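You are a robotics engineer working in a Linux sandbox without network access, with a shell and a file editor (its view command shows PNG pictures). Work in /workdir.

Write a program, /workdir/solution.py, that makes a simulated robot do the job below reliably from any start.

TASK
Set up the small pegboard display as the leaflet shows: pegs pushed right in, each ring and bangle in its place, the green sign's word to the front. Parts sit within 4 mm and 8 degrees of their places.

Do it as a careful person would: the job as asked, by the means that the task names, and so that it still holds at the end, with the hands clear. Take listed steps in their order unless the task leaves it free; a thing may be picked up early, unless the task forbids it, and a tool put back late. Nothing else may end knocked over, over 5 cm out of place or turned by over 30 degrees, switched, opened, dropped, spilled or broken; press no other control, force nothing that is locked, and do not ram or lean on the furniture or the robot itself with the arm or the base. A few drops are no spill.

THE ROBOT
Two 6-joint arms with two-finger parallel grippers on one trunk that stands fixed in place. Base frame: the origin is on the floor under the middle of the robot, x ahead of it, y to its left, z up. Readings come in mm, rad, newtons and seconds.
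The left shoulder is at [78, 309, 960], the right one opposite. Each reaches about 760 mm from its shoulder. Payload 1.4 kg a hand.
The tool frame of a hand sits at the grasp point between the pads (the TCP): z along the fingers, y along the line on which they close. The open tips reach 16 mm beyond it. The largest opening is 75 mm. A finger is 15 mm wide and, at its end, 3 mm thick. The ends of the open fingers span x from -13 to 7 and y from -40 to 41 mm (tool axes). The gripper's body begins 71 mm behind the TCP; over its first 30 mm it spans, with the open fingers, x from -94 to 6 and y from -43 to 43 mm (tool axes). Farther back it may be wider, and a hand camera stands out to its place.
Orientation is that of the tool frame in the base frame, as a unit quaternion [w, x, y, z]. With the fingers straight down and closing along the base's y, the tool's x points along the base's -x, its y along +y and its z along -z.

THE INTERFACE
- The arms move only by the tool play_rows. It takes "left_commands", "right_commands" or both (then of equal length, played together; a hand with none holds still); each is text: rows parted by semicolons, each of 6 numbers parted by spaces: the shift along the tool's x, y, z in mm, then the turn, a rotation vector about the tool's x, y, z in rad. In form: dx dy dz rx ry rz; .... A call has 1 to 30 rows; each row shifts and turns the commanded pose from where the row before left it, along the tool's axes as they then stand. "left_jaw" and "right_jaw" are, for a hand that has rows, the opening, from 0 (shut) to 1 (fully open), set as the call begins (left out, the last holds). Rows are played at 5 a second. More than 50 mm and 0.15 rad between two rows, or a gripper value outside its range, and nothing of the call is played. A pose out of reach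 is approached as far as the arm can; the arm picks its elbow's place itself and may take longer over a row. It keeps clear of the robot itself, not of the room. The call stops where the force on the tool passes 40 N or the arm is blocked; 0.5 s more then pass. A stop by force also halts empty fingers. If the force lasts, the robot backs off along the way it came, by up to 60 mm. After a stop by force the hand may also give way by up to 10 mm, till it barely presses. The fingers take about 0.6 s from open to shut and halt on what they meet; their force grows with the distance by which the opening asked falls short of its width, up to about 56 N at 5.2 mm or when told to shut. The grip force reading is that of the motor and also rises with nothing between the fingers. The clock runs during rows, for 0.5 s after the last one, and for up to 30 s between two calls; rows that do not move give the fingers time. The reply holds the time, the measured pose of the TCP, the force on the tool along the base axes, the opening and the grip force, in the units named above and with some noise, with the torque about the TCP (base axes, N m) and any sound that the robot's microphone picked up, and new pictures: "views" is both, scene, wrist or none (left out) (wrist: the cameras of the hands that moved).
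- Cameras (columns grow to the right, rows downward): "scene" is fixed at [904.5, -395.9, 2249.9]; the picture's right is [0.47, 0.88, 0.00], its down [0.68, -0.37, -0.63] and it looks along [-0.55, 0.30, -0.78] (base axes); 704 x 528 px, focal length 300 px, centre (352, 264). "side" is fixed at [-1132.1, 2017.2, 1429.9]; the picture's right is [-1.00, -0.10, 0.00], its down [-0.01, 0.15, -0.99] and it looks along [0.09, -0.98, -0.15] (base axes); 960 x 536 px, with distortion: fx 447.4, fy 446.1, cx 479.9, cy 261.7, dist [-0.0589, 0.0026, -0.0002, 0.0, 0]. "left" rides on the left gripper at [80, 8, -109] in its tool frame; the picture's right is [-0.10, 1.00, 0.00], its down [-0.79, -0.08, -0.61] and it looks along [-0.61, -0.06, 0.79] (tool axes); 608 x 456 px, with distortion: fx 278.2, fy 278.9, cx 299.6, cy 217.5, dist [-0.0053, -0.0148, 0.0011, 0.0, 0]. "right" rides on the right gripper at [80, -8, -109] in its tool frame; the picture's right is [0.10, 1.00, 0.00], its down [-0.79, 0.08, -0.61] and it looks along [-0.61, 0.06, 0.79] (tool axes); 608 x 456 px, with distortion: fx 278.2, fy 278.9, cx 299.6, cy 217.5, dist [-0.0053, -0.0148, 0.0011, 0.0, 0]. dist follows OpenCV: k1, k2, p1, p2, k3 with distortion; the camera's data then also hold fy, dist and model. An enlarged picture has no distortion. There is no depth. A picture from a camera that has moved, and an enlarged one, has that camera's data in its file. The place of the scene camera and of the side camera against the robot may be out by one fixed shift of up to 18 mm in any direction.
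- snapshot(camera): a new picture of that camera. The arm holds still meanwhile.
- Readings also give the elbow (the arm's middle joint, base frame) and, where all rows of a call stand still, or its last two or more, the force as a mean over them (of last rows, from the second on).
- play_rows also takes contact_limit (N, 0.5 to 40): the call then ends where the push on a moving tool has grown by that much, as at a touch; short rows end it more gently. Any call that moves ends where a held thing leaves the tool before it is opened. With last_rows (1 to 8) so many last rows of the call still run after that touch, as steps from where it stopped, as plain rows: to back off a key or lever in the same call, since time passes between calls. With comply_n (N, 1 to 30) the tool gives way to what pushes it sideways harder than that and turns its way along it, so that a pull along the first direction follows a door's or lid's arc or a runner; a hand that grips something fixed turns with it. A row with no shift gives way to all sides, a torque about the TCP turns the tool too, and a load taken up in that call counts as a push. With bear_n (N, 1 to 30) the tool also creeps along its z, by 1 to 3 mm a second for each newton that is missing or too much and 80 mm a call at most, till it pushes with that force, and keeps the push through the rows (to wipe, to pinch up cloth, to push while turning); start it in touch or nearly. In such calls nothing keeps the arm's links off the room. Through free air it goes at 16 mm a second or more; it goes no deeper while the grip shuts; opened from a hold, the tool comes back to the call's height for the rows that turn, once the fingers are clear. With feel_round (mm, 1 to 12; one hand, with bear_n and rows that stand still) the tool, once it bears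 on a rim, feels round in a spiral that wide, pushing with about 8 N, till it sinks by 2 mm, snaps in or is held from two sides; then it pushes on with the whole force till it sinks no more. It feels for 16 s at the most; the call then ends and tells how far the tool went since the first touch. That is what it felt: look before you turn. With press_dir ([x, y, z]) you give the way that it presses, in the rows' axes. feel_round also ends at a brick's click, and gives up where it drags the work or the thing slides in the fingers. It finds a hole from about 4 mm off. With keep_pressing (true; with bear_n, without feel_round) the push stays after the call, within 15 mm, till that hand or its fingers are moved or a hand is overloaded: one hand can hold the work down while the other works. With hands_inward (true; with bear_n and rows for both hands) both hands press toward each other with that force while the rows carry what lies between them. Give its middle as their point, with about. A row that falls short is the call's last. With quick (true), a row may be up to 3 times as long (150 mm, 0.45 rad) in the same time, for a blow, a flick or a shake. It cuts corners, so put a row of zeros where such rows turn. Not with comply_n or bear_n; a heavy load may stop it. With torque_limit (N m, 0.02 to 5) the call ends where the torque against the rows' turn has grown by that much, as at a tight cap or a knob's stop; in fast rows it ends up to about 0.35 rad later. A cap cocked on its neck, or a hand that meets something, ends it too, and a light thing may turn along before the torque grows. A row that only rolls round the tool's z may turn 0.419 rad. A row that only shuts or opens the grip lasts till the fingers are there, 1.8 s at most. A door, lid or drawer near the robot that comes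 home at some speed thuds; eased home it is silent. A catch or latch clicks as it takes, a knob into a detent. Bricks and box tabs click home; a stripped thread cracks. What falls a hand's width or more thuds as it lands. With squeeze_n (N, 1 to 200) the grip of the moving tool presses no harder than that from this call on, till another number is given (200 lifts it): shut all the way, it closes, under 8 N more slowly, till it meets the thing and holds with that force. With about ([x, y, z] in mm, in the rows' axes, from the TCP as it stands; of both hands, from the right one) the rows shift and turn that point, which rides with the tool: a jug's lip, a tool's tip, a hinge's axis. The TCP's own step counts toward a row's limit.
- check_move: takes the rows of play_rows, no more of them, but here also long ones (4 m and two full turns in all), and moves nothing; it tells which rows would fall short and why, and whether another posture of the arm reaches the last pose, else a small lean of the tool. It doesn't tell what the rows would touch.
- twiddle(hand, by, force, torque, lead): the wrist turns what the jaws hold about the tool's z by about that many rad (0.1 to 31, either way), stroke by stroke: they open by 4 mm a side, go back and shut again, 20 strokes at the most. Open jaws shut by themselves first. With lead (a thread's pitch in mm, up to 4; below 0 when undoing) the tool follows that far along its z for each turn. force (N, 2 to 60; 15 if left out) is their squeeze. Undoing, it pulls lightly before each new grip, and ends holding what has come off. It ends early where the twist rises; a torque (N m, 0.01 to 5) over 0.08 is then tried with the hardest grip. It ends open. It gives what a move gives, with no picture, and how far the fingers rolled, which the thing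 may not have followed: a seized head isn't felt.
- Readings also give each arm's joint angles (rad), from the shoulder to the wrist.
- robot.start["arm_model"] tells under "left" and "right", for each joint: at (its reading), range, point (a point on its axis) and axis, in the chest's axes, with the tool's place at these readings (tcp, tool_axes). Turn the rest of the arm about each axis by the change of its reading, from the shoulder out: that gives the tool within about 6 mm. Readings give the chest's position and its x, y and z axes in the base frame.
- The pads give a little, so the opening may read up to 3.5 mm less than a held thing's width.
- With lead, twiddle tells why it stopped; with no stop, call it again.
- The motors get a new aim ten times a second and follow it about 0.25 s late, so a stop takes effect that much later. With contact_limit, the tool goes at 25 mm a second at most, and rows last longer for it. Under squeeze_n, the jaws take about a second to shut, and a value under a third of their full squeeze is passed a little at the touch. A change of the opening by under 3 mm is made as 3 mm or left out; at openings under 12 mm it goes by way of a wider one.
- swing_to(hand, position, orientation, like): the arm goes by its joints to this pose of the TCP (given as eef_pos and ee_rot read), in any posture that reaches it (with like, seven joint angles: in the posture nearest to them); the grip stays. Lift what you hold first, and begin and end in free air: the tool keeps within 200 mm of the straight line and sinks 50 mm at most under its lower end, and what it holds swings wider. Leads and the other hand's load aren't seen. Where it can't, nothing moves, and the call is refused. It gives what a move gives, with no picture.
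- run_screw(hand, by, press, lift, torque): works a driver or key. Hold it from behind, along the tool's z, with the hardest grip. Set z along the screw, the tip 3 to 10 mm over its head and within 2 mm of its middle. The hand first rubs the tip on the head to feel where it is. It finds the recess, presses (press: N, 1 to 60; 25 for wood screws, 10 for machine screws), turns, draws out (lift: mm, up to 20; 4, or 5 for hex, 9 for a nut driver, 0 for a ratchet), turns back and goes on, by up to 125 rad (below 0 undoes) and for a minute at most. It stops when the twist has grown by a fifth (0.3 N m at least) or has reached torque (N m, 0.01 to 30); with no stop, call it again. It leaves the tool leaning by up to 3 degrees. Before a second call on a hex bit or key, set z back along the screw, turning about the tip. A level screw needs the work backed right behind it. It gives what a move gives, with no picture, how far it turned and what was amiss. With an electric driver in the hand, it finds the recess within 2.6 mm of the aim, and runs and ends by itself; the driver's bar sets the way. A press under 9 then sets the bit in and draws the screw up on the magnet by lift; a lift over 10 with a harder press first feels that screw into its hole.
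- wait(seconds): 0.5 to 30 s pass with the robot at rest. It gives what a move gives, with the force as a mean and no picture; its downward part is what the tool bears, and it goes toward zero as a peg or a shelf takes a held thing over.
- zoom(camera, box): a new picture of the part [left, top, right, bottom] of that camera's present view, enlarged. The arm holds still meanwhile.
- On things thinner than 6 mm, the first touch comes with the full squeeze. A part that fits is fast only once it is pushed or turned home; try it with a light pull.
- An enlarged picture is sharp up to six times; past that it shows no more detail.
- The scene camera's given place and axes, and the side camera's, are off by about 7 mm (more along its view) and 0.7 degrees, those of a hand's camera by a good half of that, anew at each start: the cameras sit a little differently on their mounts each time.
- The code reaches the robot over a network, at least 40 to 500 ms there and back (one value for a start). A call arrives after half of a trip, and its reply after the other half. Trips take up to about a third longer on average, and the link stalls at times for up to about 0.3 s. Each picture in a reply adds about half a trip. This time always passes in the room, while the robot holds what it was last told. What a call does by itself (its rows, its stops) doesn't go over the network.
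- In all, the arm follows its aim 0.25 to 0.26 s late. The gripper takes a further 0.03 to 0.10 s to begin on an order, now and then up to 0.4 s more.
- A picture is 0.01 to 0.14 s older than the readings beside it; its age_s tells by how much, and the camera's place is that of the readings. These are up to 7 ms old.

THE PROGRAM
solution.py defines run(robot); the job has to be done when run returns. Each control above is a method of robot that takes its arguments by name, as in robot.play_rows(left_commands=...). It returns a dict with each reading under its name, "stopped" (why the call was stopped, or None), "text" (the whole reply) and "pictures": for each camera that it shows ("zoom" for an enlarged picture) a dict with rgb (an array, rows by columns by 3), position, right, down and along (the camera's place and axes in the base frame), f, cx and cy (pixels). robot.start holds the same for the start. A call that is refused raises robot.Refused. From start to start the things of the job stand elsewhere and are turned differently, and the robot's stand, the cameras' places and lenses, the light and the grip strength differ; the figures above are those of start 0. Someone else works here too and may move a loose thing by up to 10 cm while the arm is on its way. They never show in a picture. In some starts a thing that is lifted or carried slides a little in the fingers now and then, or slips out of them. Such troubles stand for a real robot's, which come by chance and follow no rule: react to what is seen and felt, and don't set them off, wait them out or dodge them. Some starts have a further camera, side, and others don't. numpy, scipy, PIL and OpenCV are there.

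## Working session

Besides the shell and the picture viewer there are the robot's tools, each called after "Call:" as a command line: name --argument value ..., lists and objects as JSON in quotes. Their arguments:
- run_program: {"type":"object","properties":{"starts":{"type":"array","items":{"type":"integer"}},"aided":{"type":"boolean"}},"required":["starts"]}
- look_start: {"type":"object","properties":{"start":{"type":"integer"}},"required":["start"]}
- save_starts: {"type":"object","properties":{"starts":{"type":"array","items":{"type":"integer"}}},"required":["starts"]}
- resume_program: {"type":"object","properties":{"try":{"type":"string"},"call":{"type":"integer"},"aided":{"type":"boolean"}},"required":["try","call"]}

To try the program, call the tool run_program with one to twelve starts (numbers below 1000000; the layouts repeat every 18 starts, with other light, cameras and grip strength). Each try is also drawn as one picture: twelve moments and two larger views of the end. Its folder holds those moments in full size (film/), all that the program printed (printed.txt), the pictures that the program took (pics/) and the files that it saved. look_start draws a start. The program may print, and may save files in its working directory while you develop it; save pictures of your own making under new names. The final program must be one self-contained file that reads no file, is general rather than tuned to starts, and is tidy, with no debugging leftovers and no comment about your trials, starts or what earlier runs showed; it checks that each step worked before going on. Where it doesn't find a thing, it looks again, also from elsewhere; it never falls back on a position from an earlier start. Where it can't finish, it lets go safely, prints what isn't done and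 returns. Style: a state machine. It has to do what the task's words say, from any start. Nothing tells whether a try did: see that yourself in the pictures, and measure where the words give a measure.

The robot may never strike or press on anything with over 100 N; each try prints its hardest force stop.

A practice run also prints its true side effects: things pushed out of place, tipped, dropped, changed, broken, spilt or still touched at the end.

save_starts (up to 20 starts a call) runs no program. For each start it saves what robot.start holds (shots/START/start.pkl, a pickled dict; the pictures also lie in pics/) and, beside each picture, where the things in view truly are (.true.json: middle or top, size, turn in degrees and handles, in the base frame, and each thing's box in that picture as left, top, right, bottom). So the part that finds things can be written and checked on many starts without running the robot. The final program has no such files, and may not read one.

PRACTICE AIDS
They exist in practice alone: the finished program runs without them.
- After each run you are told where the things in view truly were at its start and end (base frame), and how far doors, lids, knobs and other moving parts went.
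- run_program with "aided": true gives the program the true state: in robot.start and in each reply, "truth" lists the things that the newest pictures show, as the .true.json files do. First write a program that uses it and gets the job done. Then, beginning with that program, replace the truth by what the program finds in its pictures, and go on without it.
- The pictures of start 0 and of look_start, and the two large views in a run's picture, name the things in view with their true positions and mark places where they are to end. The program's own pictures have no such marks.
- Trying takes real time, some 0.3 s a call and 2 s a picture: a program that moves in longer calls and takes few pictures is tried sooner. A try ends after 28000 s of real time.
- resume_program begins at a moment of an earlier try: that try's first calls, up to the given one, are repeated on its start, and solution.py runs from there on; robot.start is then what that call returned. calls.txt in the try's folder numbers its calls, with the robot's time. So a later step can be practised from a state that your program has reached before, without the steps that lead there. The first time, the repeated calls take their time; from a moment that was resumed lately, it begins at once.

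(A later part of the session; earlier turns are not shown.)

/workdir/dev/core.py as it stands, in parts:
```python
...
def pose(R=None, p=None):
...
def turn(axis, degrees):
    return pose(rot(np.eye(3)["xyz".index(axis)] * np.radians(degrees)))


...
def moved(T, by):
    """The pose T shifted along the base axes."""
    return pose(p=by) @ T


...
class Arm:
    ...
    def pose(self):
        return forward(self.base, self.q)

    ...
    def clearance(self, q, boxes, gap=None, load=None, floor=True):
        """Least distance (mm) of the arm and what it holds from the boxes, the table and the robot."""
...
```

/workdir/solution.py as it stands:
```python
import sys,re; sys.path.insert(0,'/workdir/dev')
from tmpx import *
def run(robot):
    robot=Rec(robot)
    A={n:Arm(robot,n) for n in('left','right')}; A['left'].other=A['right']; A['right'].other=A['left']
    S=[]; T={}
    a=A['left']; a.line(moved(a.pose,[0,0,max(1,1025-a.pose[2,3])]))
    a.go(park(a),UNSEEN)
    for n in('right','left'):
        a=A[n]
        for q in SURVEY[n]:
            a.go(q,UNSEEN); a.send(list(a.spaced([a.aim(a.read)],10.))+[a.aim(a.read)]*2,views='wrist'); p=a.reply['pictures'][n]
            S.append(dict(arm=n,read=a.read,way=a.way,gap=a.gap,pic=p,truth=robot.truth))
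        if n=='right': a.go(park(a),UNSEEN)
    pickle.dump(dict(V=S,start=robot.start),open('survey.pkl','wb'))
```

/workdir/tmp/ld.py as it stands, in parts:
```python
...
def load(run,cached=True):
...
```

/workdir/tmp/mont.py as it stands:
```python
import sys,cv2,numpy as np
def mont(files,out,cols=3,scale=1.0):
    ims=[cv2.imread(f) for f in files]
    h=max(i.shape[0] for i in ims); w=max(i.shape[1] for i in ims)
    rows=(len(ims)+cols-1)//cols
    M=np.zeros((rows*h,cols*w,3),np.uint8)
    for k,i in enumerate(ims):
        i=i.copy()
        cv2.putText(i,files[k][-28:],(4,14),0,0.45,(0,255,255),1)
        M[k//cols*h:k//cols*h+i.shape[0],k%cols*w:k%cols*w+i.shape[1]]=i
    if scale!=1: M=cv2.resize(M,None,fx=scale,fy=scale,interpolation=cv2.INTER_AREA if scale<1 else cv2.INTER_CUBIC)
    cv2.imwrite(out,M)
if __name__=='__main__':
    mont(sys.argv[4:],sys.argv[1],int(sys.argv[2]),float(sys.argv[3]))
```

Call:
run_program --starts '[19,20,22,23,24,25,27,30,31,32,33,35]' --aided true

```text
start 19: the program ran to its end; ended at 119 s after 51 calls; force stops 0; side effects: none; picture: runs/031_start19/film.png
truly, at the start (base frame, mm): display foot middle [466.0, 83.0, 757.0], turned -92.0 degrees; small pegboard middle [473.0, 362.0, 865.0], turned -4.0 degrees; display peg middle [278.0, 168.0, 759.0], turned -79.0 degrees; display peg middle [285.0, 130.0, 759.0], turned -79.0 degrees; display peg middle [292.0, 95.0, 759.0], turned -79.0 degrees; display peg middle [299.0, 60.0, 759.0], turned -79.0 degrees; display peg middle [307.0, 24.0, 759.0], turned -79.0 degrees; display peg middle [314.0, -11.0, 759.0], turned -79.0 degrees; ring shelf middle [289.0, 294.0, 748.0], turned -79.0 degrees; ring cone middle [571.0, -87.0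, 764.0], turned -59.0 degrees; wide band ring middle [435.0, -106.0, 744.0], turned -69.0 degrees; ring cone middle [520.0, -166.0, 764.0], turned -49.0 degrees; wide band ring middle [492.0, -260.0, 744.0], turned -86.0 degrees; resin bangle middle [354.0, -230.0, 748.0], turned -84.0 degrees; resin bangle middle [261.0, -125.0, 748.0], turned -88.0 degrees; resin bangle middle [245.0, -248.0, 748.0], turned -88.0 degrees
truly, at the end (base frame, mm): display foot middle [466.0, 83.0, 757.0], turned -92.0 degrees; small pegboard middle [473.0, 362.0, 865.0], turned -4.0 degrees; display peg middle [278.0, 168.0, 759.0], turned -79.0 degrees; display peg middle [285.0, 130.0, 759.0], turned -79.0 degrees; display peg middle [292.0, 95.0, 759.0], turned -79.0 degrees; display peg middle [299.0, 60.0, 759.0], turned -79.0 degrees; display peg middle [307.0, 24.0, 759.0], turned -79.0 degrees; display peg middle [314.0, -11.0, 759.0], turned -79.0 degrees; ring shelf middle [289.0, 294.0, 748.0], turned -79.0 degrees; ring cone middle [571.0, -87.0, 764.0], turned -59.0 degrees; wide band ring middle [435.0, -106.0, 744.0], turned -69.0 degrees; ring cone middle [520.0, -166.0, 764.0], turned -49.0 degrees; wide band ring middle [492.0, -260.0, 744.0], turned -86.0 degrees; resin bangle middle [354.0, -230.0, 748.0], turned -84.0 degrees; resin bangle middle [261.0, -125.0, 748.0], turned -88.0 degrees; resin bangle middle [245.0, -248.0, 748.0], turned -88.0 degrees

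start 20: the program crashed; ended at 0 s after 0 calls; force stops 0; side effects: none; picture: runs/031_start20/film.png
truly, at the start (base frame, mm): display foot middle [519.0, -43.0, 757.0], turned -78.0 degrees; small pegboard middle [476.0, 272.0, 865.0], turned -2.0 degrees; display peg middle [269.0, 58.0, 759.0], turned -101.0 degrees; display peg middle [262.0, 21.0, 759.0], turned -101.0 degrees; display peg middle [255.0, -15.0, 759.0], turned -101.0 degrees; display peg middle [248.0, -50.0, 759.0], turned -101.0 degrees; display peg middle [241.0, -85.0, 759.0], turned -101.0 degrees; display peg middle [234.0, -121.0, 759.0], turned -101.0 degrees; ring shelf middle [277.0, 146.0, 748.0], turned -19.0 degrees; ring cone middle [363.0, -117.0, 764.0], turned -91.0 degrees; wide band ring middle [471.0, -266.0, 744.0], turned -105.0 degrees; ring cone middle [576.0, -241.0, 764.0], turned -102.0 degrees; wide band ring middle [458.0, -340.0, 744.0], turned -72.0 degrees; resin bangle middle [379.0, -351.0, 748.0], turned -90.0 degrees; resin bangle middle [254.0, -224.0, 748.0], turned 81.0 degrees; resin bangle middle [241.0, -340.0, 748.0], turned -100.0 degrees
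truly, at the end (base frame, mm): display foot middle [519.0, -43.0, 757.0], turned -78.0 degrees; small pegboard middle [476.0, 272.0, 865.0], turned -2.0 degrees; display peg middle [269.0, 58.0, 759.0], turned -101.0 degrees; display peg middle [262.0, 21.0, 759.0], turned -101.0 degrees; display peg middle [255.0, -15.0, 759.0], turned -101.0 degrees; display peg middle [248.0, -50.0, 759.0], turned -101.0 degrees; display peg middle [241.0, -85.0, 759.0], turned -101.0 degrees; display peg middle [234.0, -121.0, 759.0], turned -101.0 degrees; ring shelf middle [277.0, 146.0, 748.0], turned -19.0 degrees; ring cone middle [363.0, -117.0, 764.0], turned -91.0 degrees; wide band ring middle [471.0, -266.0, 744.0], turned -105.0 degrees; ring cone middle [576.0, -241.0, 764.0], turned -102.0 degrees; wide band ring middle [458.0, -340.0, 744.0], turned -72.0 degrees; resin bangle middle [379.0, -351.0, 748.0], turned -90.0 degrees; resin bangle middle [254.0, -224.0, 748.0], turned 81.0 degrees; resin bangle middle [241.0, -340.0, 748.0], turned -100.0 degrees
Traceback (most recent call last):
  File "solution.py", line 7, in run
    a=A['left']; a.line(moved(a.pose,[0,0,max(1,1025-a.pose[2,3])]))
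                 ~~~~~~^^^^^^^^^^^^^^^^^^^^^^^^^^^^^^^^^^^^^^^^^^^^^
  File "/workdir/dev/core.py", line 431, in line
    raise Trouble("the %s arm does not reach" % self.name)
core.Trouble: the left arm does not reach

start 22: the program ran to its end; ended at 122 s after 51 calls; force stops 0; side effects: none; picture: runs/031_start22/film.png
truly, at the start (base frame, mm): display foot middle [600.0, -35.0, 757.0], turned -83.0 degrees; small pegboard middle [452.0, 271.0, 865.0], turned -11.0 degrees; display peg middle [377.0, 47.0, 759.0], turned -88.0 degrees; display peg middle [378.0, 8.0, 759.0], turned -88.0 degrees; display peg middle [380.0, -28.0, 759.0], turned -88.0 degrees; display peg middle [381.0, -64.0, 759.0], turned -88.0 degrees; display peg middle [382.0, -100.0, 759.0], turned -88.0 degrees; display peg middle [383.0, -135.0, 759.0], turned -88.0 degrees; ring shelf middle [418.0, 152.0, 748.0], turned 6.0 degrees; ring cone middle [481.0, -88.0, 764.0], turned -9.0 degrees; wide band ring middle [645.0, -292.0, 744.0], turned 11.0 degrees; ring cone middle [695.0, -366.0, 764.0], turned -174.0 degrees; wide band ring middle [593.0, -298.0, 744.0], turned -61.0 degrees; resin bangle middle [472.0, -347.0, 748.0], turned -92.0 degrees; resin bangle middle [354.0, -234.0, 748.0], turned 103.0 degrees; resin bangle middle [360.0, -340.0, 748.0], turned -90.0 degrees
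truly, at the end (base frame, mm): display foot middle [600.0, -35.0, 757.0], turned -83.0 degrees; small pegboard middle [452.0, 271.0, 865.0], turned -11.0 degrees; display peg middle [377.0, 47.0, 759.0], turned -88.0 degrees; display peg middle [378.0, 8.0, 759.0], turned -88.0 degrees; display peg middle [380.0, -28.0, 759.0], turned -88.0 degrees; display peg middle [381.0, -64.0, 759.0], turned -88.0 degrees; display peg middle [382.0, -100.0, 759.0], turned -88.0 degrees; display peg middle [383.0, -135.0, 759.0], turned -88.0 degrees; ring shelf middle [418.0, 152.0, 748.0], turned 6.0 degrees; ring cone middle [481.0, -88.0, 764.0], turned -9.0 degrees; wide band ring middle [645.0, -292.0, 744.0], turned 11.0 degrees; ring cone middle [695.0, -366.0, 764.0], turned -174.0 degrees; wide band ring middle [593.0, -298.0, 744.0], turned -61.0 degrees; resin bangle middle [472.0, -347.0, 748.0], turned -92.0 degrees; resin bangle middle [354.0, -234.0, 748.0], turned 103.0 degrees; resin bangle middle [360.0, -340.0, 748.0], turned -90.0 degrees

start 23: the program ran to its end; ended at 121 s after 51 calls; force stops 0; side effects: none; picture: runs/031_start23/film.png
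truly, at the start (base frame, mm): display foot middle [564.0, 16.0, 757.0], turned -95.0 degrees; small pegboard middle [491.0, 305.0, 865.0], turned -10.0 degrees; display peg middle [381.0, 112.0, 759.0], turned -101.0 degrees; display peg middle [374.0, 74.0, 759.0], turned -101.0 degrees; display peg middle [368.0, 39.0, 759.0], turned -101.0 degrees; display peg middle [361.0, 3.0, 759.0], turned -101.0 degrees; display peg middle [355.0, -32.0, 759.0], turned -101.0 degrees; display peg middle [348.0, -67.0, 759.0], turned -101.0 degrees; ring shelf middle [397.0, 194.0, 748.0], turned 1.0 degrees; ring cone middle [624.0, -293.0, 764.0], turned -127.0 degrees; wide band ring middle [609.0, -221.0, 744.0], turned -103.0 degrees; ring cone middle [679.0, -139.0, 764.0], turned 17.0 degrees; wide band ring middle [528.0, -191.0, 744.0], turned -154.0 degrees; resin bangle middle [479.0, -297.0, 748.0], turned -85.0 degrees; resin bangle middle [335.0, -177.0, 748.0], turned -89.0 degrees; resin bangle middle [378.0, -296.0, 748.0], turned -94.0 degrees
truly, at the end (base frame, mm): display foot middle [564.0, 16.0, 757.0], turned -95.0 degrees; small pegboard middle [491.0, 305.0, 865.0], turned -10.0 degrees; display peg middle [381.0, 112.0, 759.0], turned -101.0 degrees; display peg middle [374.0, 74.0, 759.0], turned -101.0 degrees; display peg middle [368.0, 39.0, 759.0], turned -101.0 degrees; display peg middle [361.0, 3.0, 759.0], turned -101.0 degrees; display peg middle [355.0, -32.0, 759.0], turned -101.0 degrees; display peg middle [348.0, -67.0, 759.0], turned -101.0 degrees; ring shelf middle [397.0, 194.0, 748.0], turned 1.0 degrees; ring cone middle [624.0, -293.0, 764.0], turned -127.0 degrees; wide band ring middle [609.0, -221.0, 744.0],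 turned -103.0 degrees; ring cone middle [679.0, -139.0, 764.0], turned 17.0 degrees; wide band ring middle [528.0, -191.0, 744.0], turned -154.0 degrees; resin bangle middle [479.0, -297.0, 748.0], turned -85.0 degrees; resin bangle middle [335.0, -177.0, 748.0], turned -89.0 degrees; resin bangle middle [378.0, -296.0, 748.0], turned -94.0 degrees

start 24: the program ran to its end; ended at 129 s after 51 calls; force stops 0; side effects: none; picture: runs/031_start24/film.png
truly, at the start (base frame, mm): display foot middle [491.0, 55.0, 757.0], turned -81.0 degrees; small pegboard middle [424.0, 368.0, 865.0], turned 3.0 degrees; display peg middle [219.0, 183.0, 759.0], turned -83.0 degrees; display peg middle [224.0, 145.0, 759.0], turned -83.0 degrees; display peg middle [228.0, 109.0, 759.0], turned -83.0 degrees; display peg middle [232.0, 74.0, 759.0], turned -83.0 degrees; display peg middle [236.0, 38.0, 759.0], turned -83.0 degrees; display peg middle [240.0, 2.0, 759.0], turned -83.0 degrees; ring shelf middle [233.0, 263.0, 748.0], turned 5.0 degrees; ring cone middle [466.0, -158.0, 764.0], turned -76.0 degrees; wide band ring middle [359.0, -157.0, 744.0], turned -113.0 degrees; ring cone middle [543.0, -196.0, 764.0], turned -69.0 degrees; wide band ring middle [427.0, -241.0, 744.0], turned 135.0 degrees; resin bangle middle [333.0, -235.0, 748.0], turned -84.0 degrees; resin bangle middle [209.0, -103.0, 748.0], turned -79.0 degrees; resin bangle middle [197.0, -209.0, 748.0], turned -94.0 degrees
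truly, at the end (base frame, mm): display foot middle [491.0, 55.0, 757.0], turned -81.0 degrees; small pegboard middle [424.0, 368.0, 865.0], turned 3.0 degrees; display peg middle [219.0, 183.0, 759.0], turned -83.0 degrees; display peg middle [224.0, 145.0, 759.0], turned -83.0 degrees; display peg middle [228.0, 109.0, 759.0], turned -83.0 degrees; display peg middle [232.0, 74.0, 759.0], turned -83.0 degrees; display peg middle [236.0, 38.0, 759.0], turned -83.0 degrees; display peg middle [240.0, 2.0, 759.0], turned -83.0 degrees; ring shelf middle [233.0, 263.0, 748.0], turned 5.0 degrees; ring cone middle [466.0, -158.0, 764.0], turned -76.0 degrees; wide band ring middle [359.0, -157.0, 744.0], turned -113.0 degrees; ring cone middle [543.0, -196.0, 764.0], turned -69.0 degrees; wide band ring middle [427.0, -241.0, 744.0], turned 135.0 degrees; resin bangle middle [333.0, -235.0, 748.0], turned -84.0 degrees; resin bangle middle [209.0, -103.0, 748.0], turned -79.0 degrees; resin bangle middle [197.0, -209.0, 748.0], turned -94.0 degrees

start 25: the program crashed; ended at 0 s after 0 calls; force stops 0; side effects: none; picture: runs/031_start25/film.png
truly, at the start (base frame, mm): display foot middle [430.0, -25.0, 757.0], turned -90.0 degrees; small pegboard middle [458.0, 286.0, 865.0], turned 4.0 degrees; display peg middle [246.0, 86.0, 759.0], turned -93.0 degrees; display peg middle [244.0, 48.0, 759.0], turned -93.0 degrees; display peg middle [242.0, 12.0, 759.0], turned -93.0 degrees; display peg middle [240.0, -24.0, 759.0], turned -93.0 degrees; display peg middle [238.0, -60.0, 759.0], turned -93.0 degrees; display peg middle [236.0, -96.0, 759.0], turned -93.0 degrees; ring shelf middle [282.0, 156.0, 748.0], turned 180.0 degrees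; ring cone middle [555.0, -271.0, 764.0], turned -88.0 degrees; wide band ring middle [396.0, -254.0, 744.0], turned -59.0 degrees; ring cone middle [527.0, 10.0, 764.0], turned 108.0 degrees; wide band ring middle [428.0, -355.0, 744.0], turned -54.0 degrees; resin bangle middle [309.0, -327.0, 748.0], turned -89.0 degrees; resin bangle middle [193.0, -197.0, 748.0], turned -100.0 degrees; resin bangle middle [183.0, -313.0, 748.0], turned -89.0 degrees
truly, at the end (base frame, mm): display foot middle [430.0, -25.0, 757.0], turned -90.0 degrees; small pegboard middle [458.0, 286.0, 865.0], turned 4.0 degrees; display peg middle [246.0, 86.0, 759.0], turned -93.0 degrees; display peg middle [244.0, 48.0, 759.0], turned -93.0 degrees; display peg middle [242.0, 12.0, 759.0], turned -93.0 degrees; display peg middle [240.0, -24.0, 759.0], turned -93.0 degrees; display peg middle [238.0, -60.0, 759.0], turned -93.0 degrees; display peg middle [236.0, -96.0, 759.0], turned -93.0 degrees; ring shelf middle [282.0, 156.0, 748.0], turned 180.0 degrees; ring cone middle [555.0, -271.0, 764.0], turned -88.0 degrees; wide band ring middle [396.0, -254.0, 744.0], turned -59.0 degrees; ring cone middle [527.0, 10.0, 764.0], turned 108.0 degrees; wide band ring middle [428.0, -355.0, 744.0], turned -54.0 degrees; resin bangle middle [309.0, -327.0, 748.0], turned -89.0 degrees; resin bangle middle [193.0, -197.0, 748.0], turned -100.0 degrees; resin bangle middle [183.0, -313.0, 748.0], turned -89.0 degrees
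Traceback (most recent call last):
  File "solution.py", line 7, in run
    a=A['left']; a.line(moved(a.pose,[0,0,max(1,1025-a.pose[2,3])]))
                 ~~~~~~^^^^^^^^^^^^^^^^^^^^^^^^^^^^^^^^^^^^^^^^^^^^^
  File "/workdir/dev/core.py", line 431, in line
    raise Trouble("the %s arm does not reach" % self.name)
core.Trouble: the left arm does not reach

start 27: the program ran to its end; ended at 122 s after 51 calls; force stops 0; side effects: none; picture: runs/031_start27/film.png
truly, at the start (base frame, mm): display foot middle [536.0, -16.0, 757.0], turned -95.0 degrees; small pegboard middle [534.0, 299.0, 865.0], turned 5.0 degrees; display peg middle [328.0, 57.0, 759.0], turned -102.0 degrees; display peg middle [320.0, 20.0, 759.0], turned -102.0 degrees; display peg middle [312.0, -15.0, 759.0], turned -102.0 degrees; display peg middle [304.0, -50.0, 759.0], turned -102.0 degrees; display peg middle [297.0, -86.0, 759.0], turned -102.0 degrees; display peg middle [289.0, -121.0, 759.0], turned -102.0 degrees; ring shelf middle [344.0, 154.0, 748.0], turned -24.0 degrees; ring cone middle [404.0, -136.0, 764.0], turned 142.0 degrees; wide band ring middle [622.0, -236.0, 744.0], turned -66.0 degrees; ring cone middle [649.0, -124.0, 764.0], turned 108.0 degrees; wide band ring middle [494.0, -295.0, 744.0], turned -83.0 degrees; resin bangle middle [404.0, -330.0, 748.0], turned -89.0 degrees; resin bangle middle [296.0, -216.0, 748.0], turned 108.0 degrees; resin bangle middle [298.0, -339.0, 748.0], turned -94.0 degrees
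truly, at the end (base frame, mm): display foot middle [536.0, -16.0, 757.0], turned -95.0 degrees; small pegboard middle [534.0, 299.0, 865.0], turned 5.0 degrees; display peg middle [328.0, 57.0, 759.0], turned -102.0 degrees; display peg middle [320.0, 20.0, 759.0], turned -102.0 degrees; display peg middle [312.0, -15.0, 759.0], turned -102.0 degrees; display peg middle [304.0, -50.0, 759.0], turned -102.0 degrees; display peg middle [297.0, -86.0, 759.0], turned -102.0 degrees; display peg middle [289.0, -121.0, 759.0], turned -102.0 degrees; ring shelf middle [344.0, 154.0, 748.0], turned -24.0 degrees; ring cone middle [404.0, -136.0, 764.0], turned 142.0 degrees; wide band ring middle [622.0, -236.0, 744.0], turned -66.0 degrees; ring cone middle [649.0, -124.0, 764.0], turned 108.0 degrees; wide band ring middle [494.0, -295.0, 744.0], turned -83.0 degrees; resin bangle middle [404.0, -330.0, 748.0], turned -89.0 degrees; resin bangle middle [296.0, -216.0, 748.0], turned 108.0 degrees; resin bangle middle [298.0, -339.0, 748.0], turned -94.0 degrees

start 30: the program ran to its end; ended at 120 s after 51 calls; force stops 0; side effects: none; picture: runs/031_start30/film.png
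truly, at the start (base frame, mm): display foot middle [670.0, 26.0, 757.0], turned 89.0 degrees; small pegboard middle [516.0, 324.0, 865.0], turned -8.0 degrees; display peg middle [347.0, 87.0, 759.0], turned -84.0 degrees; display peg middle [351.0, 49.0, 759.0], turned -84.0 degrees; display peg middle [355.0, 14.0, 759.0], turned -84.0 degrees; display peg middle [358.0, -22.0, 759.0], turned -84.0 degrees; display peg middle [362.0, -58.0, 759.0], turned -84.0 degrees; display peg middle [365.0, -94.0, 759.0], turned -84.0 degrees; ring shelf middle [325.0, 212.0, 748.0], turned -88.0 degrees; ring cone middle [567.0, -84.0, 764.0], turned -142.0 degrees; wide band ring middle [575.0, -160.0, 744.0], turned -100.0 degrees; ring cone middle [507.0, 18.0, 764.0], turned 157.0 degrees; wide band ring middle [664.0, -198.0, 744.0], turned -122.0 degrees; resin bangle middle [465.0, -290.0, 748.0], turned -90.0 degrees; resin bangle middle [346.0, -184.0, 748.0], turned -96.0 degrees; resin bangle middle [350.0, -294.0, 748.0], turned -86.0 degrees
truly, at the end (base frame, mm): display foot middle [670.0, 26.0, 757.0], turned 89.0 degrees; small pegboard middle [516.0, 324.0, 865.0], turned -8.0 degrees; display peg middle [347.0, 87.0, 759.0], turned -84.0 degrees; display peg middle [351.0, 49.0, 759.0], turned -84.0 degrees; display peg middle [355.0, 14.0, 759.0], turned -84.0 degrees; display peg middle [358.0, -22.0, 759.0], turned -84.0 degrees; display peg middle [362.0, -58.0, 759.0], turned -84.0 degrees; display peg middle [365.0, -94.0, 759.0], turned -84.0 degrees; ring shelf middle [325.0, 212.0, 748.0], turned -88.0 degrees; ring cone middle [567.0, -84.0, 764.0], turned -142.0 degrees; wide band ring middle [575.0, -160.0, 744.0], turned -100.0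 degrees; ring cone middle [507.0, 18.0, 764.0], turned 157.0 degrees; wide band ring middle [664.0, -198.0, 744.0], turned -122.0 degrees; resin bangle middle [465.0, -290.0, 748.0], turned -90.0 degrees; resin bangle middle [346.0, -184.0, 748.0], turned -96.0 degrees; resin bangle middle [350.0, -294.0, 748.0], turned -86.0 degrees

start 31: the program ran to its end; ended at 143 s after 51 calls; force stops 0; side effects: none; picture: runs/031_start31/film.png
truly, at the start (base frame, mm): display foot middle [545.0, 76.0, 757.0], turned -91.0 degrees; small pegboard middle [481.0, 362.0, 865.0], turned 0.0 degrees; display peg middle [341.0, 158.0, 759.0], turned -88.0 degrees; display peg middle [342.0, 120.0, 759.0], turned -88.0 degrees; display peg middle [343.0, 84.0, 759.0], turned -88.0 degrees; display peg middle [344.0, 48.0, 759.0], turned -88.0 degrees; display peg middle [345.0, 12.0, 759.0], turned -88.0 degrees; display peg middle [347.0, -24.0, 759.0], turned -88.0 degrees; ring shelf middle [388.0, 247.0, 748.0], turned 15.0 degrees; ring cone middle [648.0, 47.0, 764.0], turned -37.0 degrees; wide band ring middle [639.0, -96.0, 744.0], turned -88.0 degrees; ring cone middle [642.0, -184.0, 764.0], turned -177.0 degrees; wide band ring middle [639.0, -243.0, 744.0], turned -92.0 degrees; resin bangle middle [466.0, -233.0, 748.0], turned -92.0 degrees; resin bangle middle [348.0, -148.0, 748.0], turned -90.0 degrees; resin bangle middle [344.0, -248.0, 748.0], turned -87.0 degrees
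truly, at the end (base frame, mm): display foot middle [545.0, 76.0, 757.0], turned -91.0 degrees; small pegboard middle [481.0, 362.0, 865.0], turned 0.0 degrees; display peg middle [341.0, 158.0, 759.0], turned -88.0 degrees; display peg middle [342.0, 120.0, 759.0], turned -88.0 degrees; display peg middle [343.0, 84.0, 759.0], turned -88.0 degrees; display peg middle [344.0, 48.0, 759.0], turned -88.0 degrees; display peg middle [345.0, 12.0, 759.0], turned -88.0 degrees; display peg middle [347.0, -24.0, 759.0], turned -88.0 degrees; ring shelf middle [388.0, 247.0, 748.0], turned 15.0 degrees; ring cone middle [648.0, 47.0, 764.0], turned -37.0 degrees; wide band ring middle [639.0, -96.0, 744.0], turned -88.0 degrees; ring cone middle [642.0, -184.0, 764.0], turned -177.0 degrees; wide band ring middle [639.0, -243.0, 744.0], turned -92.0 degrees; resin bangle middle [466.0, -233.0, 748.0], turned -92.0 degrees; resin bangle middle [348.0, -148.0, 748.0], turned -90.0 degrees; resin bangle middle [344.0, -248.0, 748.0], turned -87.0 degrees

start 32: the program ran to its end; ended at 145 s after 51 calls; force stops 0; side effects: none; picture: runs/031_start32/film.png
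truly, at the start (base frame, mm): display foot middle [528.0, 126.0, 757.0], turned -93.0 degrees; small pegboard middle [484.0, 414.0, 865.0], turned -18.0 degrees; display peg middle [346.0, 200.0, 759.0], turned -99.0 degrees; display peg middle [340.0, 162.0, 759.0], turned -98.0 degrees; display peg middle [335.0, 126.0, 759.0], turned -98.0 degrees; display peg middle [329.0, 91.0, 759.0], turned -99.0 degrees; display peg middle [324.0, 55.0, 759.0], turned -99.0 degrees; display peg middle [319.0, 19.0, 759.0], turned -99.0 degrees; ring shelf middle [318.0, 287.0, 748.0], turned 3.0 degrees; ring cone middle [406.0, 16.0, 764.0], turned -32.0 degrees; wide band ring middle [502.0, -98.0, 744.0], turned 166.0 degrees; ring cone middle [661.0, 150.0, 764.0], turned -120.0 degrees; wide band ring middle [595.0, -137.0, 744.0], turned -63.0 degrees; resin bangle middle [415.0, -190.0, 748.0], turned -90.0 degrees; resin bangle middle [312.0, -89.0, 748.0], turned -77.0 degrees; resin bangle middle [295.0, -198.0, 748.0], turned 105.0 degrees
truly, at the end (base frame, mm): display foot middle [528.0, 126.0, 757.0], turned -93.0 degrees; small pegboard middle [484.0, 414.0, 865.0], turned -18.0 degrees; display peg middle [346.0, 200.0, 759.0], turned -99.0 degrees; display peg middle [340.0, 162.0, 759.0], turned -98.0 degrees; display peg middle [335.0, 126.0, 759.0], turned -98.0 degrees; display peg middle [329.0, 91.0, 759.0], turned -99.0 degrees; display peg middle [324.0, 55.0, 759.0], turned -99.0 degrees; display peg middle [319.0, 19.0, 759.0], turned -99.0 degrees; ring shelf middle [318.0, 287.0, 748.0], turned 3.0 degrees; ring cone middle [406.0, 16.0, 764.0], turned -32.0 degrees; wide band ring middle [502.0, -98.0, 744.0], turned 166.0 degrees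; ring cone middle [661.0, 150.0, 764.0], turned -120.0 degrees; wide band ring middle [595.0, -137.0, 744.0], turned -63.0 degrees; resin bangle middle [415.0, -190.0, 748.0], turned -90.0 degrees; resin bangle middle [312.0, -89.0, 748.0], turned -77.0 degrees; resin bangle middle [295.0, -198.0, 748.0], turned 105.0 degrees

start 33: the program ran to its end; ended at 132 s after 51 calls; force stops 0; side effects: none; picture: runs/031_start33/film.png
truly, at the start (base frame, mm): display foot middle [552.0, -13.0, 757.0], turned -86.0 degrees; small pegboard middle [453.0, 301.0, 865.0], turned 5.0 degrees; display peg middle [335.0, 97.0, 759.0], turned -106.0 degrees; display peg middle [325.0, 60.0, 759.0], turned -106.0 degrees; display peg middle [315.0, 25.0, 759.0], turned -106.0 degrees; display peg middle [305.0, -10.0, 759.0], turned -106.0 degrees; display peg middle [296.0, -44.0, 759.0], turned -106.0 degrees; display peg middle [286.0, -79.0, 759.0], turned -106.0 degrees; ring shelf middle [273.0, 216.0, 748.0], turned -5.0 degrees; ring cone middle [514.0, -235.0, 764.0], turned -78.0 degrees; wide band ring middle [456.0, -198.0, 744.0], turned -88.0 degrees; ring cone middle [429.0, 93.0, 764.0], turned -33.0 degrees; wide band ring middle [519.0, -312.0, 744.0], turned -146.0 degrees; resin bangle middle [369.0, -282.0, 748.0], turned -77.0 degrees; resin bangle middle [246.0, -168.0, 748.0], turned -85.0 degrees; resin bangle middle [248.0, -290.0, 748.0], turned -86.0 degrees
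truly, at the end (base frame, mm): display foot middle [552.0, -13.0, 757.0], turned -86.0 degrees; small pegboard middle [453.0, 301.0, 865.0], turned 5.0 degrees; display peg middle [335.0, 97.0, 759.0], turned -106.0 degrees; display peg middle [325.0, 60.0, 759.0], turned -106.0 degrees; display peg middle [315.0, 25.0, 759.0], turned -106.0 degrees; display peg middle [305.0, -10.0, 759.0], turned -106.0 degrees; display peg middle [296.0, -44.0, 759.0], turned -106.0 degrees; display peg middle [286.0, -79.0, 759.0], turned -106.0 degrees; ring shelf middle [273.0, 216.0, 748.0], turned -5.0 degrees; ring cone middle [514.0, -235.0, 764.0], turned -78.0 degrees; wide band ring middle [456.0, -198.0, 744.0], turned -88.0 degrees; ring cone middle [429.0, 93.0, 764.0], turned -33.0 degrees; wide band ring middle [519.0, -312.0, 744.0], turned -146.0 degrees; resin bangle middle [369.0, -282.0, 748.0], turned -77.0 degrees; resin bangle middle [246.0, -168.0, 748.0], turned -85.0 degrees; resin bangle middle [248.0, -290.0, 748.0], turned -86.0 degrees

start 35: the program crashed; ended at 0 s after 0 calls; force stops 0; side effects: none; picture: runs/031_start35/film.png
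truly, at the start (base frame, mm): display foot middle [674.0, -109.0, 757.0], turned -72.0 degrees; small pegboard middle [643.0, 222.0, 865.0], turned -9.0 degrees; display peg middle [445.0, -5.0, 759.0], turned -105.0 degrees; display peg middle [436.0, -42.0, 759.0], turned -105.0 degrees; display peg middle [427.0, -77.0, 759.0], turned -105.0 degrees; display peg middle [418.0, -112.0, 759.0], turned -105.0 degrees; display peg middle [408.0, -147.0, 759.0], turned -105.0 degrees; display peg middle [399.0, -182.0, 759.0], turned -105.0 degrees; ring shelf middle [424.0, 141.0, 748.0], turned 9.0 degrees; ring cone middle [513.0, -134.0, 764.0], turned -80.0 degrees; wide band ring middle [654.0, -309.0, 744.0], turned -120.0 degrees; ring cone middle [744.0, -327.0, 764.0], turned 175.0 degrees; wide band ring middle [699.0, -384.0, 744.0], turned -150.0 degrees; resin bangle middle [522.0, -394.0, 748.0], turned -97.0 degrees; resin bangle middle [411.0, -272.0, 748.0], turned -71.0 degrees; resin bangle middle [402.0, -394.0, 748.0], turned -87.0 degrees
truly, at the end (base frame, mm): display foot middle [674.0, -109.0, 757.0], turned -72.0 degrees; small pegboard middle [643.0, 222.0, 865.0], turned -9.0 degrees; display peg middle [445.0, -5.0, 759.0], turned -105.0 degrees; display peg middle [436.0, -42.0, 759.0], turned -105.0 degrees; display peg middle [427.0, -77.0, 759.0], turned -105.0 degrees; display peg middle [418.0, -112.0, 759.0], turned -105.0 degrees; display peg middle [408.0, -147.0, 759.0], turned -105.0 degrees; display peg middle [399.0, -182.0, 759.0], turned -105.0 degrees; ring shelf middle [424.0, 141.0, 748.0], turned 9.0 degrees; ring cone middle [513.0, -134.0, 764.0], turned -80.0 degrees; wide band ring middle [654.0, -309.0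, 744.0], turned -120.0 degrees; ring cone middle [744.0, -327.0, 764.0], turned 175.0 degrees; wide band ring middle [699.0, -384.0, 744.0], turned -150.0 degrees; resin bangle middle [522.0, -394.0, 748.0], turned -97.0 degrees; resin bangle middle [411.0, -272.0, 748.0], turned -71.0 degrees; resin bangle middle [402.0, -394.0, 748.0], turned -87.0 degrees
Traceback (most recent call last):
  File "solution.py", line 7, in run
    a=A['left']; a.line(moved(a.pose,[0,0,max(1,1025-a.pose[2,3])]))
                 ~~~~~~^^^^^^^^^^^^^^^^^^^^^^^^^^^^^^^^^^^^^^^^^^^^^
  File "/workdir/dev/core.py", line 431, in line
    raise Trouble("the %s arm does not reach" % self.name)
core.Trouble: the left arm does not reach
```

```bash
cd /workdir
cat > tmp/t3.py <<'E'
from ld import *
import glob,json
for s in range(18):
    st=pickle.load(open(f'../shots/{s}/start.pkl','rb'))
    class R: start=st
    a=Arm(R,'left'); r=Arm(R,'right')
    T=[t for f in glob.glob(f'../shots/{s}/pics/*.true.json') for t in json.load(open(f)) if 'board' in t['name']][0]
    B=(moved(turn('z',T['yaw']),T['centre']),np.array([130,15,118]))
    print(s,a.pose[:3,3].round(),a.q,r.pose[:3,3].round(),T['centre'],T['yaw'],round(a.clearance(a.q,[B])),st['chest position'][2],'side' in st['pictures'])
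E
cd tmp; python t3.py; (for s in 19 22 23 24 27; do python ld.py ../runs/031_start$s; done > c1.txt &  for s in 30 31 32 33; do python ld.py ../runs/031_start$s; done > c2.txt; wait); grep -h runs c1.txt c2.txt
```

```text
../runs/031_start19 17 568 [320  82 180 202 168 287 202 118  86 115 118  75 298 250 194 318 235 305 217 256 162  86 354 244]
../runs/031_start22 13 355 [256  78  92 154  86 125 170 116  43  83  70  92 127 129 137 135 139 152 122 127 104  54 141  93]
../runs/031_start23 19 542 [257  76 114 175 221 230 218 165  69 134  86 106 268 250  92 203 221 276 133 224 147  99 349 272]
../runs/031_start24 18 823 [371 144 250 260 237 300 352 222 221 240 203 120 222 214 320 395 146 375 356 205 314 121 483 367]
../runs/031_start27 13 483 [350  90 163 151 101 228 300 223  92 133  99  85 156 151 168 234 120 265 183 203 162  94 393 193]
../runs/031_start30 19 368 [244  87 111 143  85 131 199 149  49  93  36 105 205 198 154 193 211 281 140 207 103  76 232 118]
../runs/031_start31 14 523 [310 125 219 255 148 269 273 198  91 113 138 160 189 159 179 165 176 230 178 191 138  62 283  95]
../runs/031_start32 16 660 [299 122 192 293 183 295 278 169  96 142 147 143 360 288 202 233 302 269 243 268 164  76 335 269]
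../runs/031_start33 18 572 [393 105 244 194 166 242 292 206 194 189 224 118 216 202 185 226 128 235 151 185 167  74 257 106]Traceback (most recent call last):
  File "/workdir/tmp/t3.py", line 7, in <module>
    T=[t for f in glob.glob(f'../shots/{s}/pics/*.true.json') for t in json.load(open(f)) if 'board' in t['name']][0]
                                                                                                        ~^^^^^^^^
TypeError: string indices must be integers, not 'str'
```

```bash
cd /workdir/tmp; sed -i "s/for t in json.load(open(f)) if/for t in json.load(open(f))['things'] if/" t3.py; python t3.py; python mont.py m.png 3 0.9 ../runs/031_start{19,22,23,24,27,30,31,32,33}/pics/$(ls ../runs/031_start19/pics | grep right.png | sed -n 4p)
```

```text
0 [279. 433. 965.] [0.46 0.1  1.79 1.27 1.55 0.45] [ 239. -488.  966.] [653.0, 291.0, 865.0] -4.0 86 960.1 True
1 [ 290.  171. 1000.] [-0.45  0.11  1.63  1.39  1.56 -0.45] [ 271. -447.  964.] [473.0, 362.0, 865.0] -4.0 98 960.0 True
2 [272.  45. 968.] [-0.79  0.33  1.49  1.31  1.56 -0.78] [ 361. -306.  967.] [476.0, 272.0, 865.0] -2.0 142 959.9 True
3 [319. 236. 995.] [-0.21  0.14  1.62  1.38  1.56 -0.21] [ 283. -434.  965.] [555.0, 430.0, 865.0] -2.0 82 960.0 True
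4 [ 268.   46. 1003.] [-0.78  0.33  1.35  1.45  1.58 -0.78] [ 319. -232.  967.] [452.0, 271.0, 865.0] -11.0 153 959.9 True
5 [317. 105. 967.] [-0.57  0.32  1.5   1.31  1.58 -0.57] [ 258. -473. 1025.] [491.0, 305.0, 865.0] -10.0 134 959.9 True
6 [345. 192. 969.] [-0.31  0.27  1.56  1.3   1.58 -0.31] [268. -68. 968.] [424.0, 368.0, 865.0] 3.0 102 960.0 True
7 [271.  27. 969.] [-0.81  0.38  1.42  1.33  1.58 -0.81] [ 339. -203.  967.] [458.0, 286.0, 865.0] 4.0 141 959.9 True
8 [348. 190. 970.] [-0.32  0.29  1.53  1.31  1.58 -0.31] [ 308. -303.  970.] [355.0, 362.0, 866.0] -5.0 103 960.0 True
9 [265.  61. 968.] [-0.76  0.27  1.57  1.29  1.59 -0.75] [ 298. -152.  968.] [534.0, 299.0, 865.0] 5.0 137 960.0 True
10 [279. 435. 991.] [0.46 0.1  1.68 1.37 1.55 0.46] [ 240. -489.  966.] [541.0, 263.0, 865.0] -12.0 94 960.0 True
11 [309. 134. 968.] [-0.52  0.23  1.61  1.28  1.56 -0.52] [ 310. -301.  967.] [411.0, 299.0, 865.0] -1.0 101 960.1 True
12 [352. 182. 969.] [-0.33  0.31  1.51  1.3   1.58 -0.33] [ 308. -129.  968.] [516.0, 324.0, 865.0] -8.0 92 960.2 True
13 [ 302.  142. 1021.] [-0.5   0.21  1.42  1.49  1.58 -0.5 ] [ 270. -456.  965.] [480.0, 362.0, 865.0] 0.0 124 960.0 True
14 [347. 186. 967.] [-0.33  0.29  1.54  1.31  1.58 -0.32] [ 259.  -81. 1019.] [484.0, 414.0, 865.0] -18.0 106 960.1 True
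15 [ 263.   73. 1013.] [-0.73  0.23  1.43  1.46  1.59 -0.73] [ 349. -190.  968.] [453.0, 301.0, 865.0] 5.0 148 960.1 True
16 [341. 203. 968.] [-0.29  0.25  1.59  1.29  1.56 -0.29] [ 317. -109.  968.] [476.0, 404.0, 865.0] -8.0 97 960.0 True
17 [272.  39. 969.] [-0.8   0.35  1.45  1.33  1.56 -0.79] [ 351. -285.  968.] [643.0, 222.0, 865.0] -9.0 142 960.1 True[ WARN:0@0.017] global loadsave.cpp:275 findDecoder imread_('../runs/031_start22/pics/010_right.png'): can't open/read file: check file path/integrity
[ WARN:0@0.035] global loadsave.cpp:275 findDecoder imread_('../runs/031_start27/pics/010_right.png'): can't open/read file: check file path/integrity
[ WARN:0@0.044] global loadsave.cpp:275 findDecoder imread_('../runs/031_start31/pics/010_right.png'): can't open/read file: check file path/integrity
[ WARN:0@0.044] global loadsave.cpp:275 findDecoder imread_('../runs/031_start32/pics/010_right.png'): can't open/read file: check file path/integrity
Traceback (most recent call last):
  File "/workdir/tmp/mont.py", line 14, in <module>
    mont(sys.argv[4:],sys.argv[1],int(sys.argv[2]),float(sys.argv[3]))
    ~~~~^^^^^^^^^^^^^^^^^^^^^^^^^^^^^^^^^^^^^^^^^^^^^^^^^^^^^^^^^^^^^^
  File "/workdir/tmp/mont.py", line 4, in mont
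    h=max(i.shape[0] for i in ims); w=max(i.shape[1] for i in ims)
  File "/workdir/tmp/mont.py", line 4, in <genexpr>
    h=max(i.shape[0] for i in ims); w=max(i.shape[1] for i in ims)
          ^^^^^^^
AttributeError: 'NoneType' object has no attribute 'shape'
```

View /workdir/tmp/m.png

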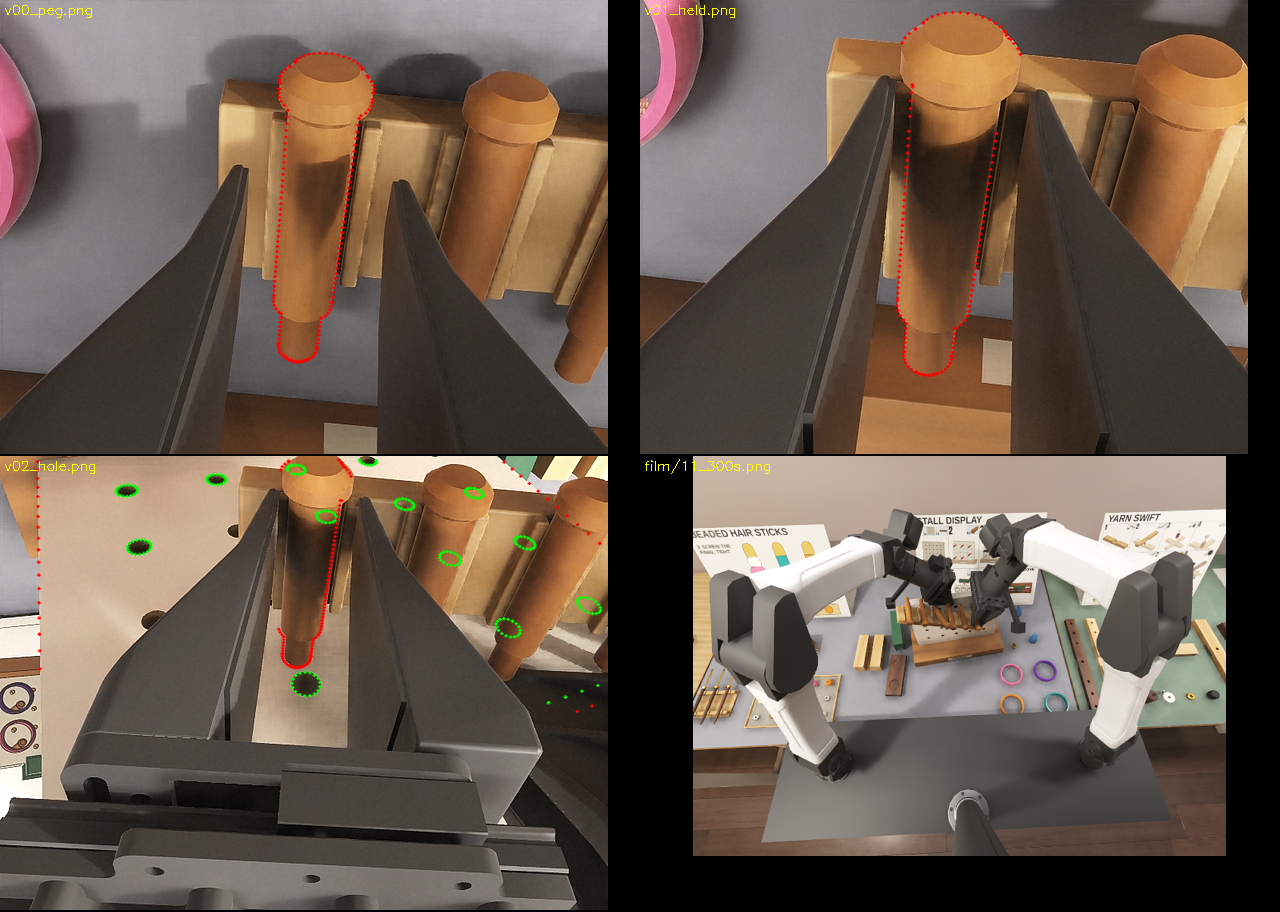

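```bash
cd /workdir; sed -i "s/a.line(moved(a.pose,\[0,0,max(1,1025-a.pose\[2,3\])\]))/a.follow([a.q-[0,.3,0,0,0,0]])/" solution.py dev/tmplook.py; grep -c "a.follow" solution.py dev/tmplook.py
```

```text
solution.py:1
dev/tmplook.py:1
```

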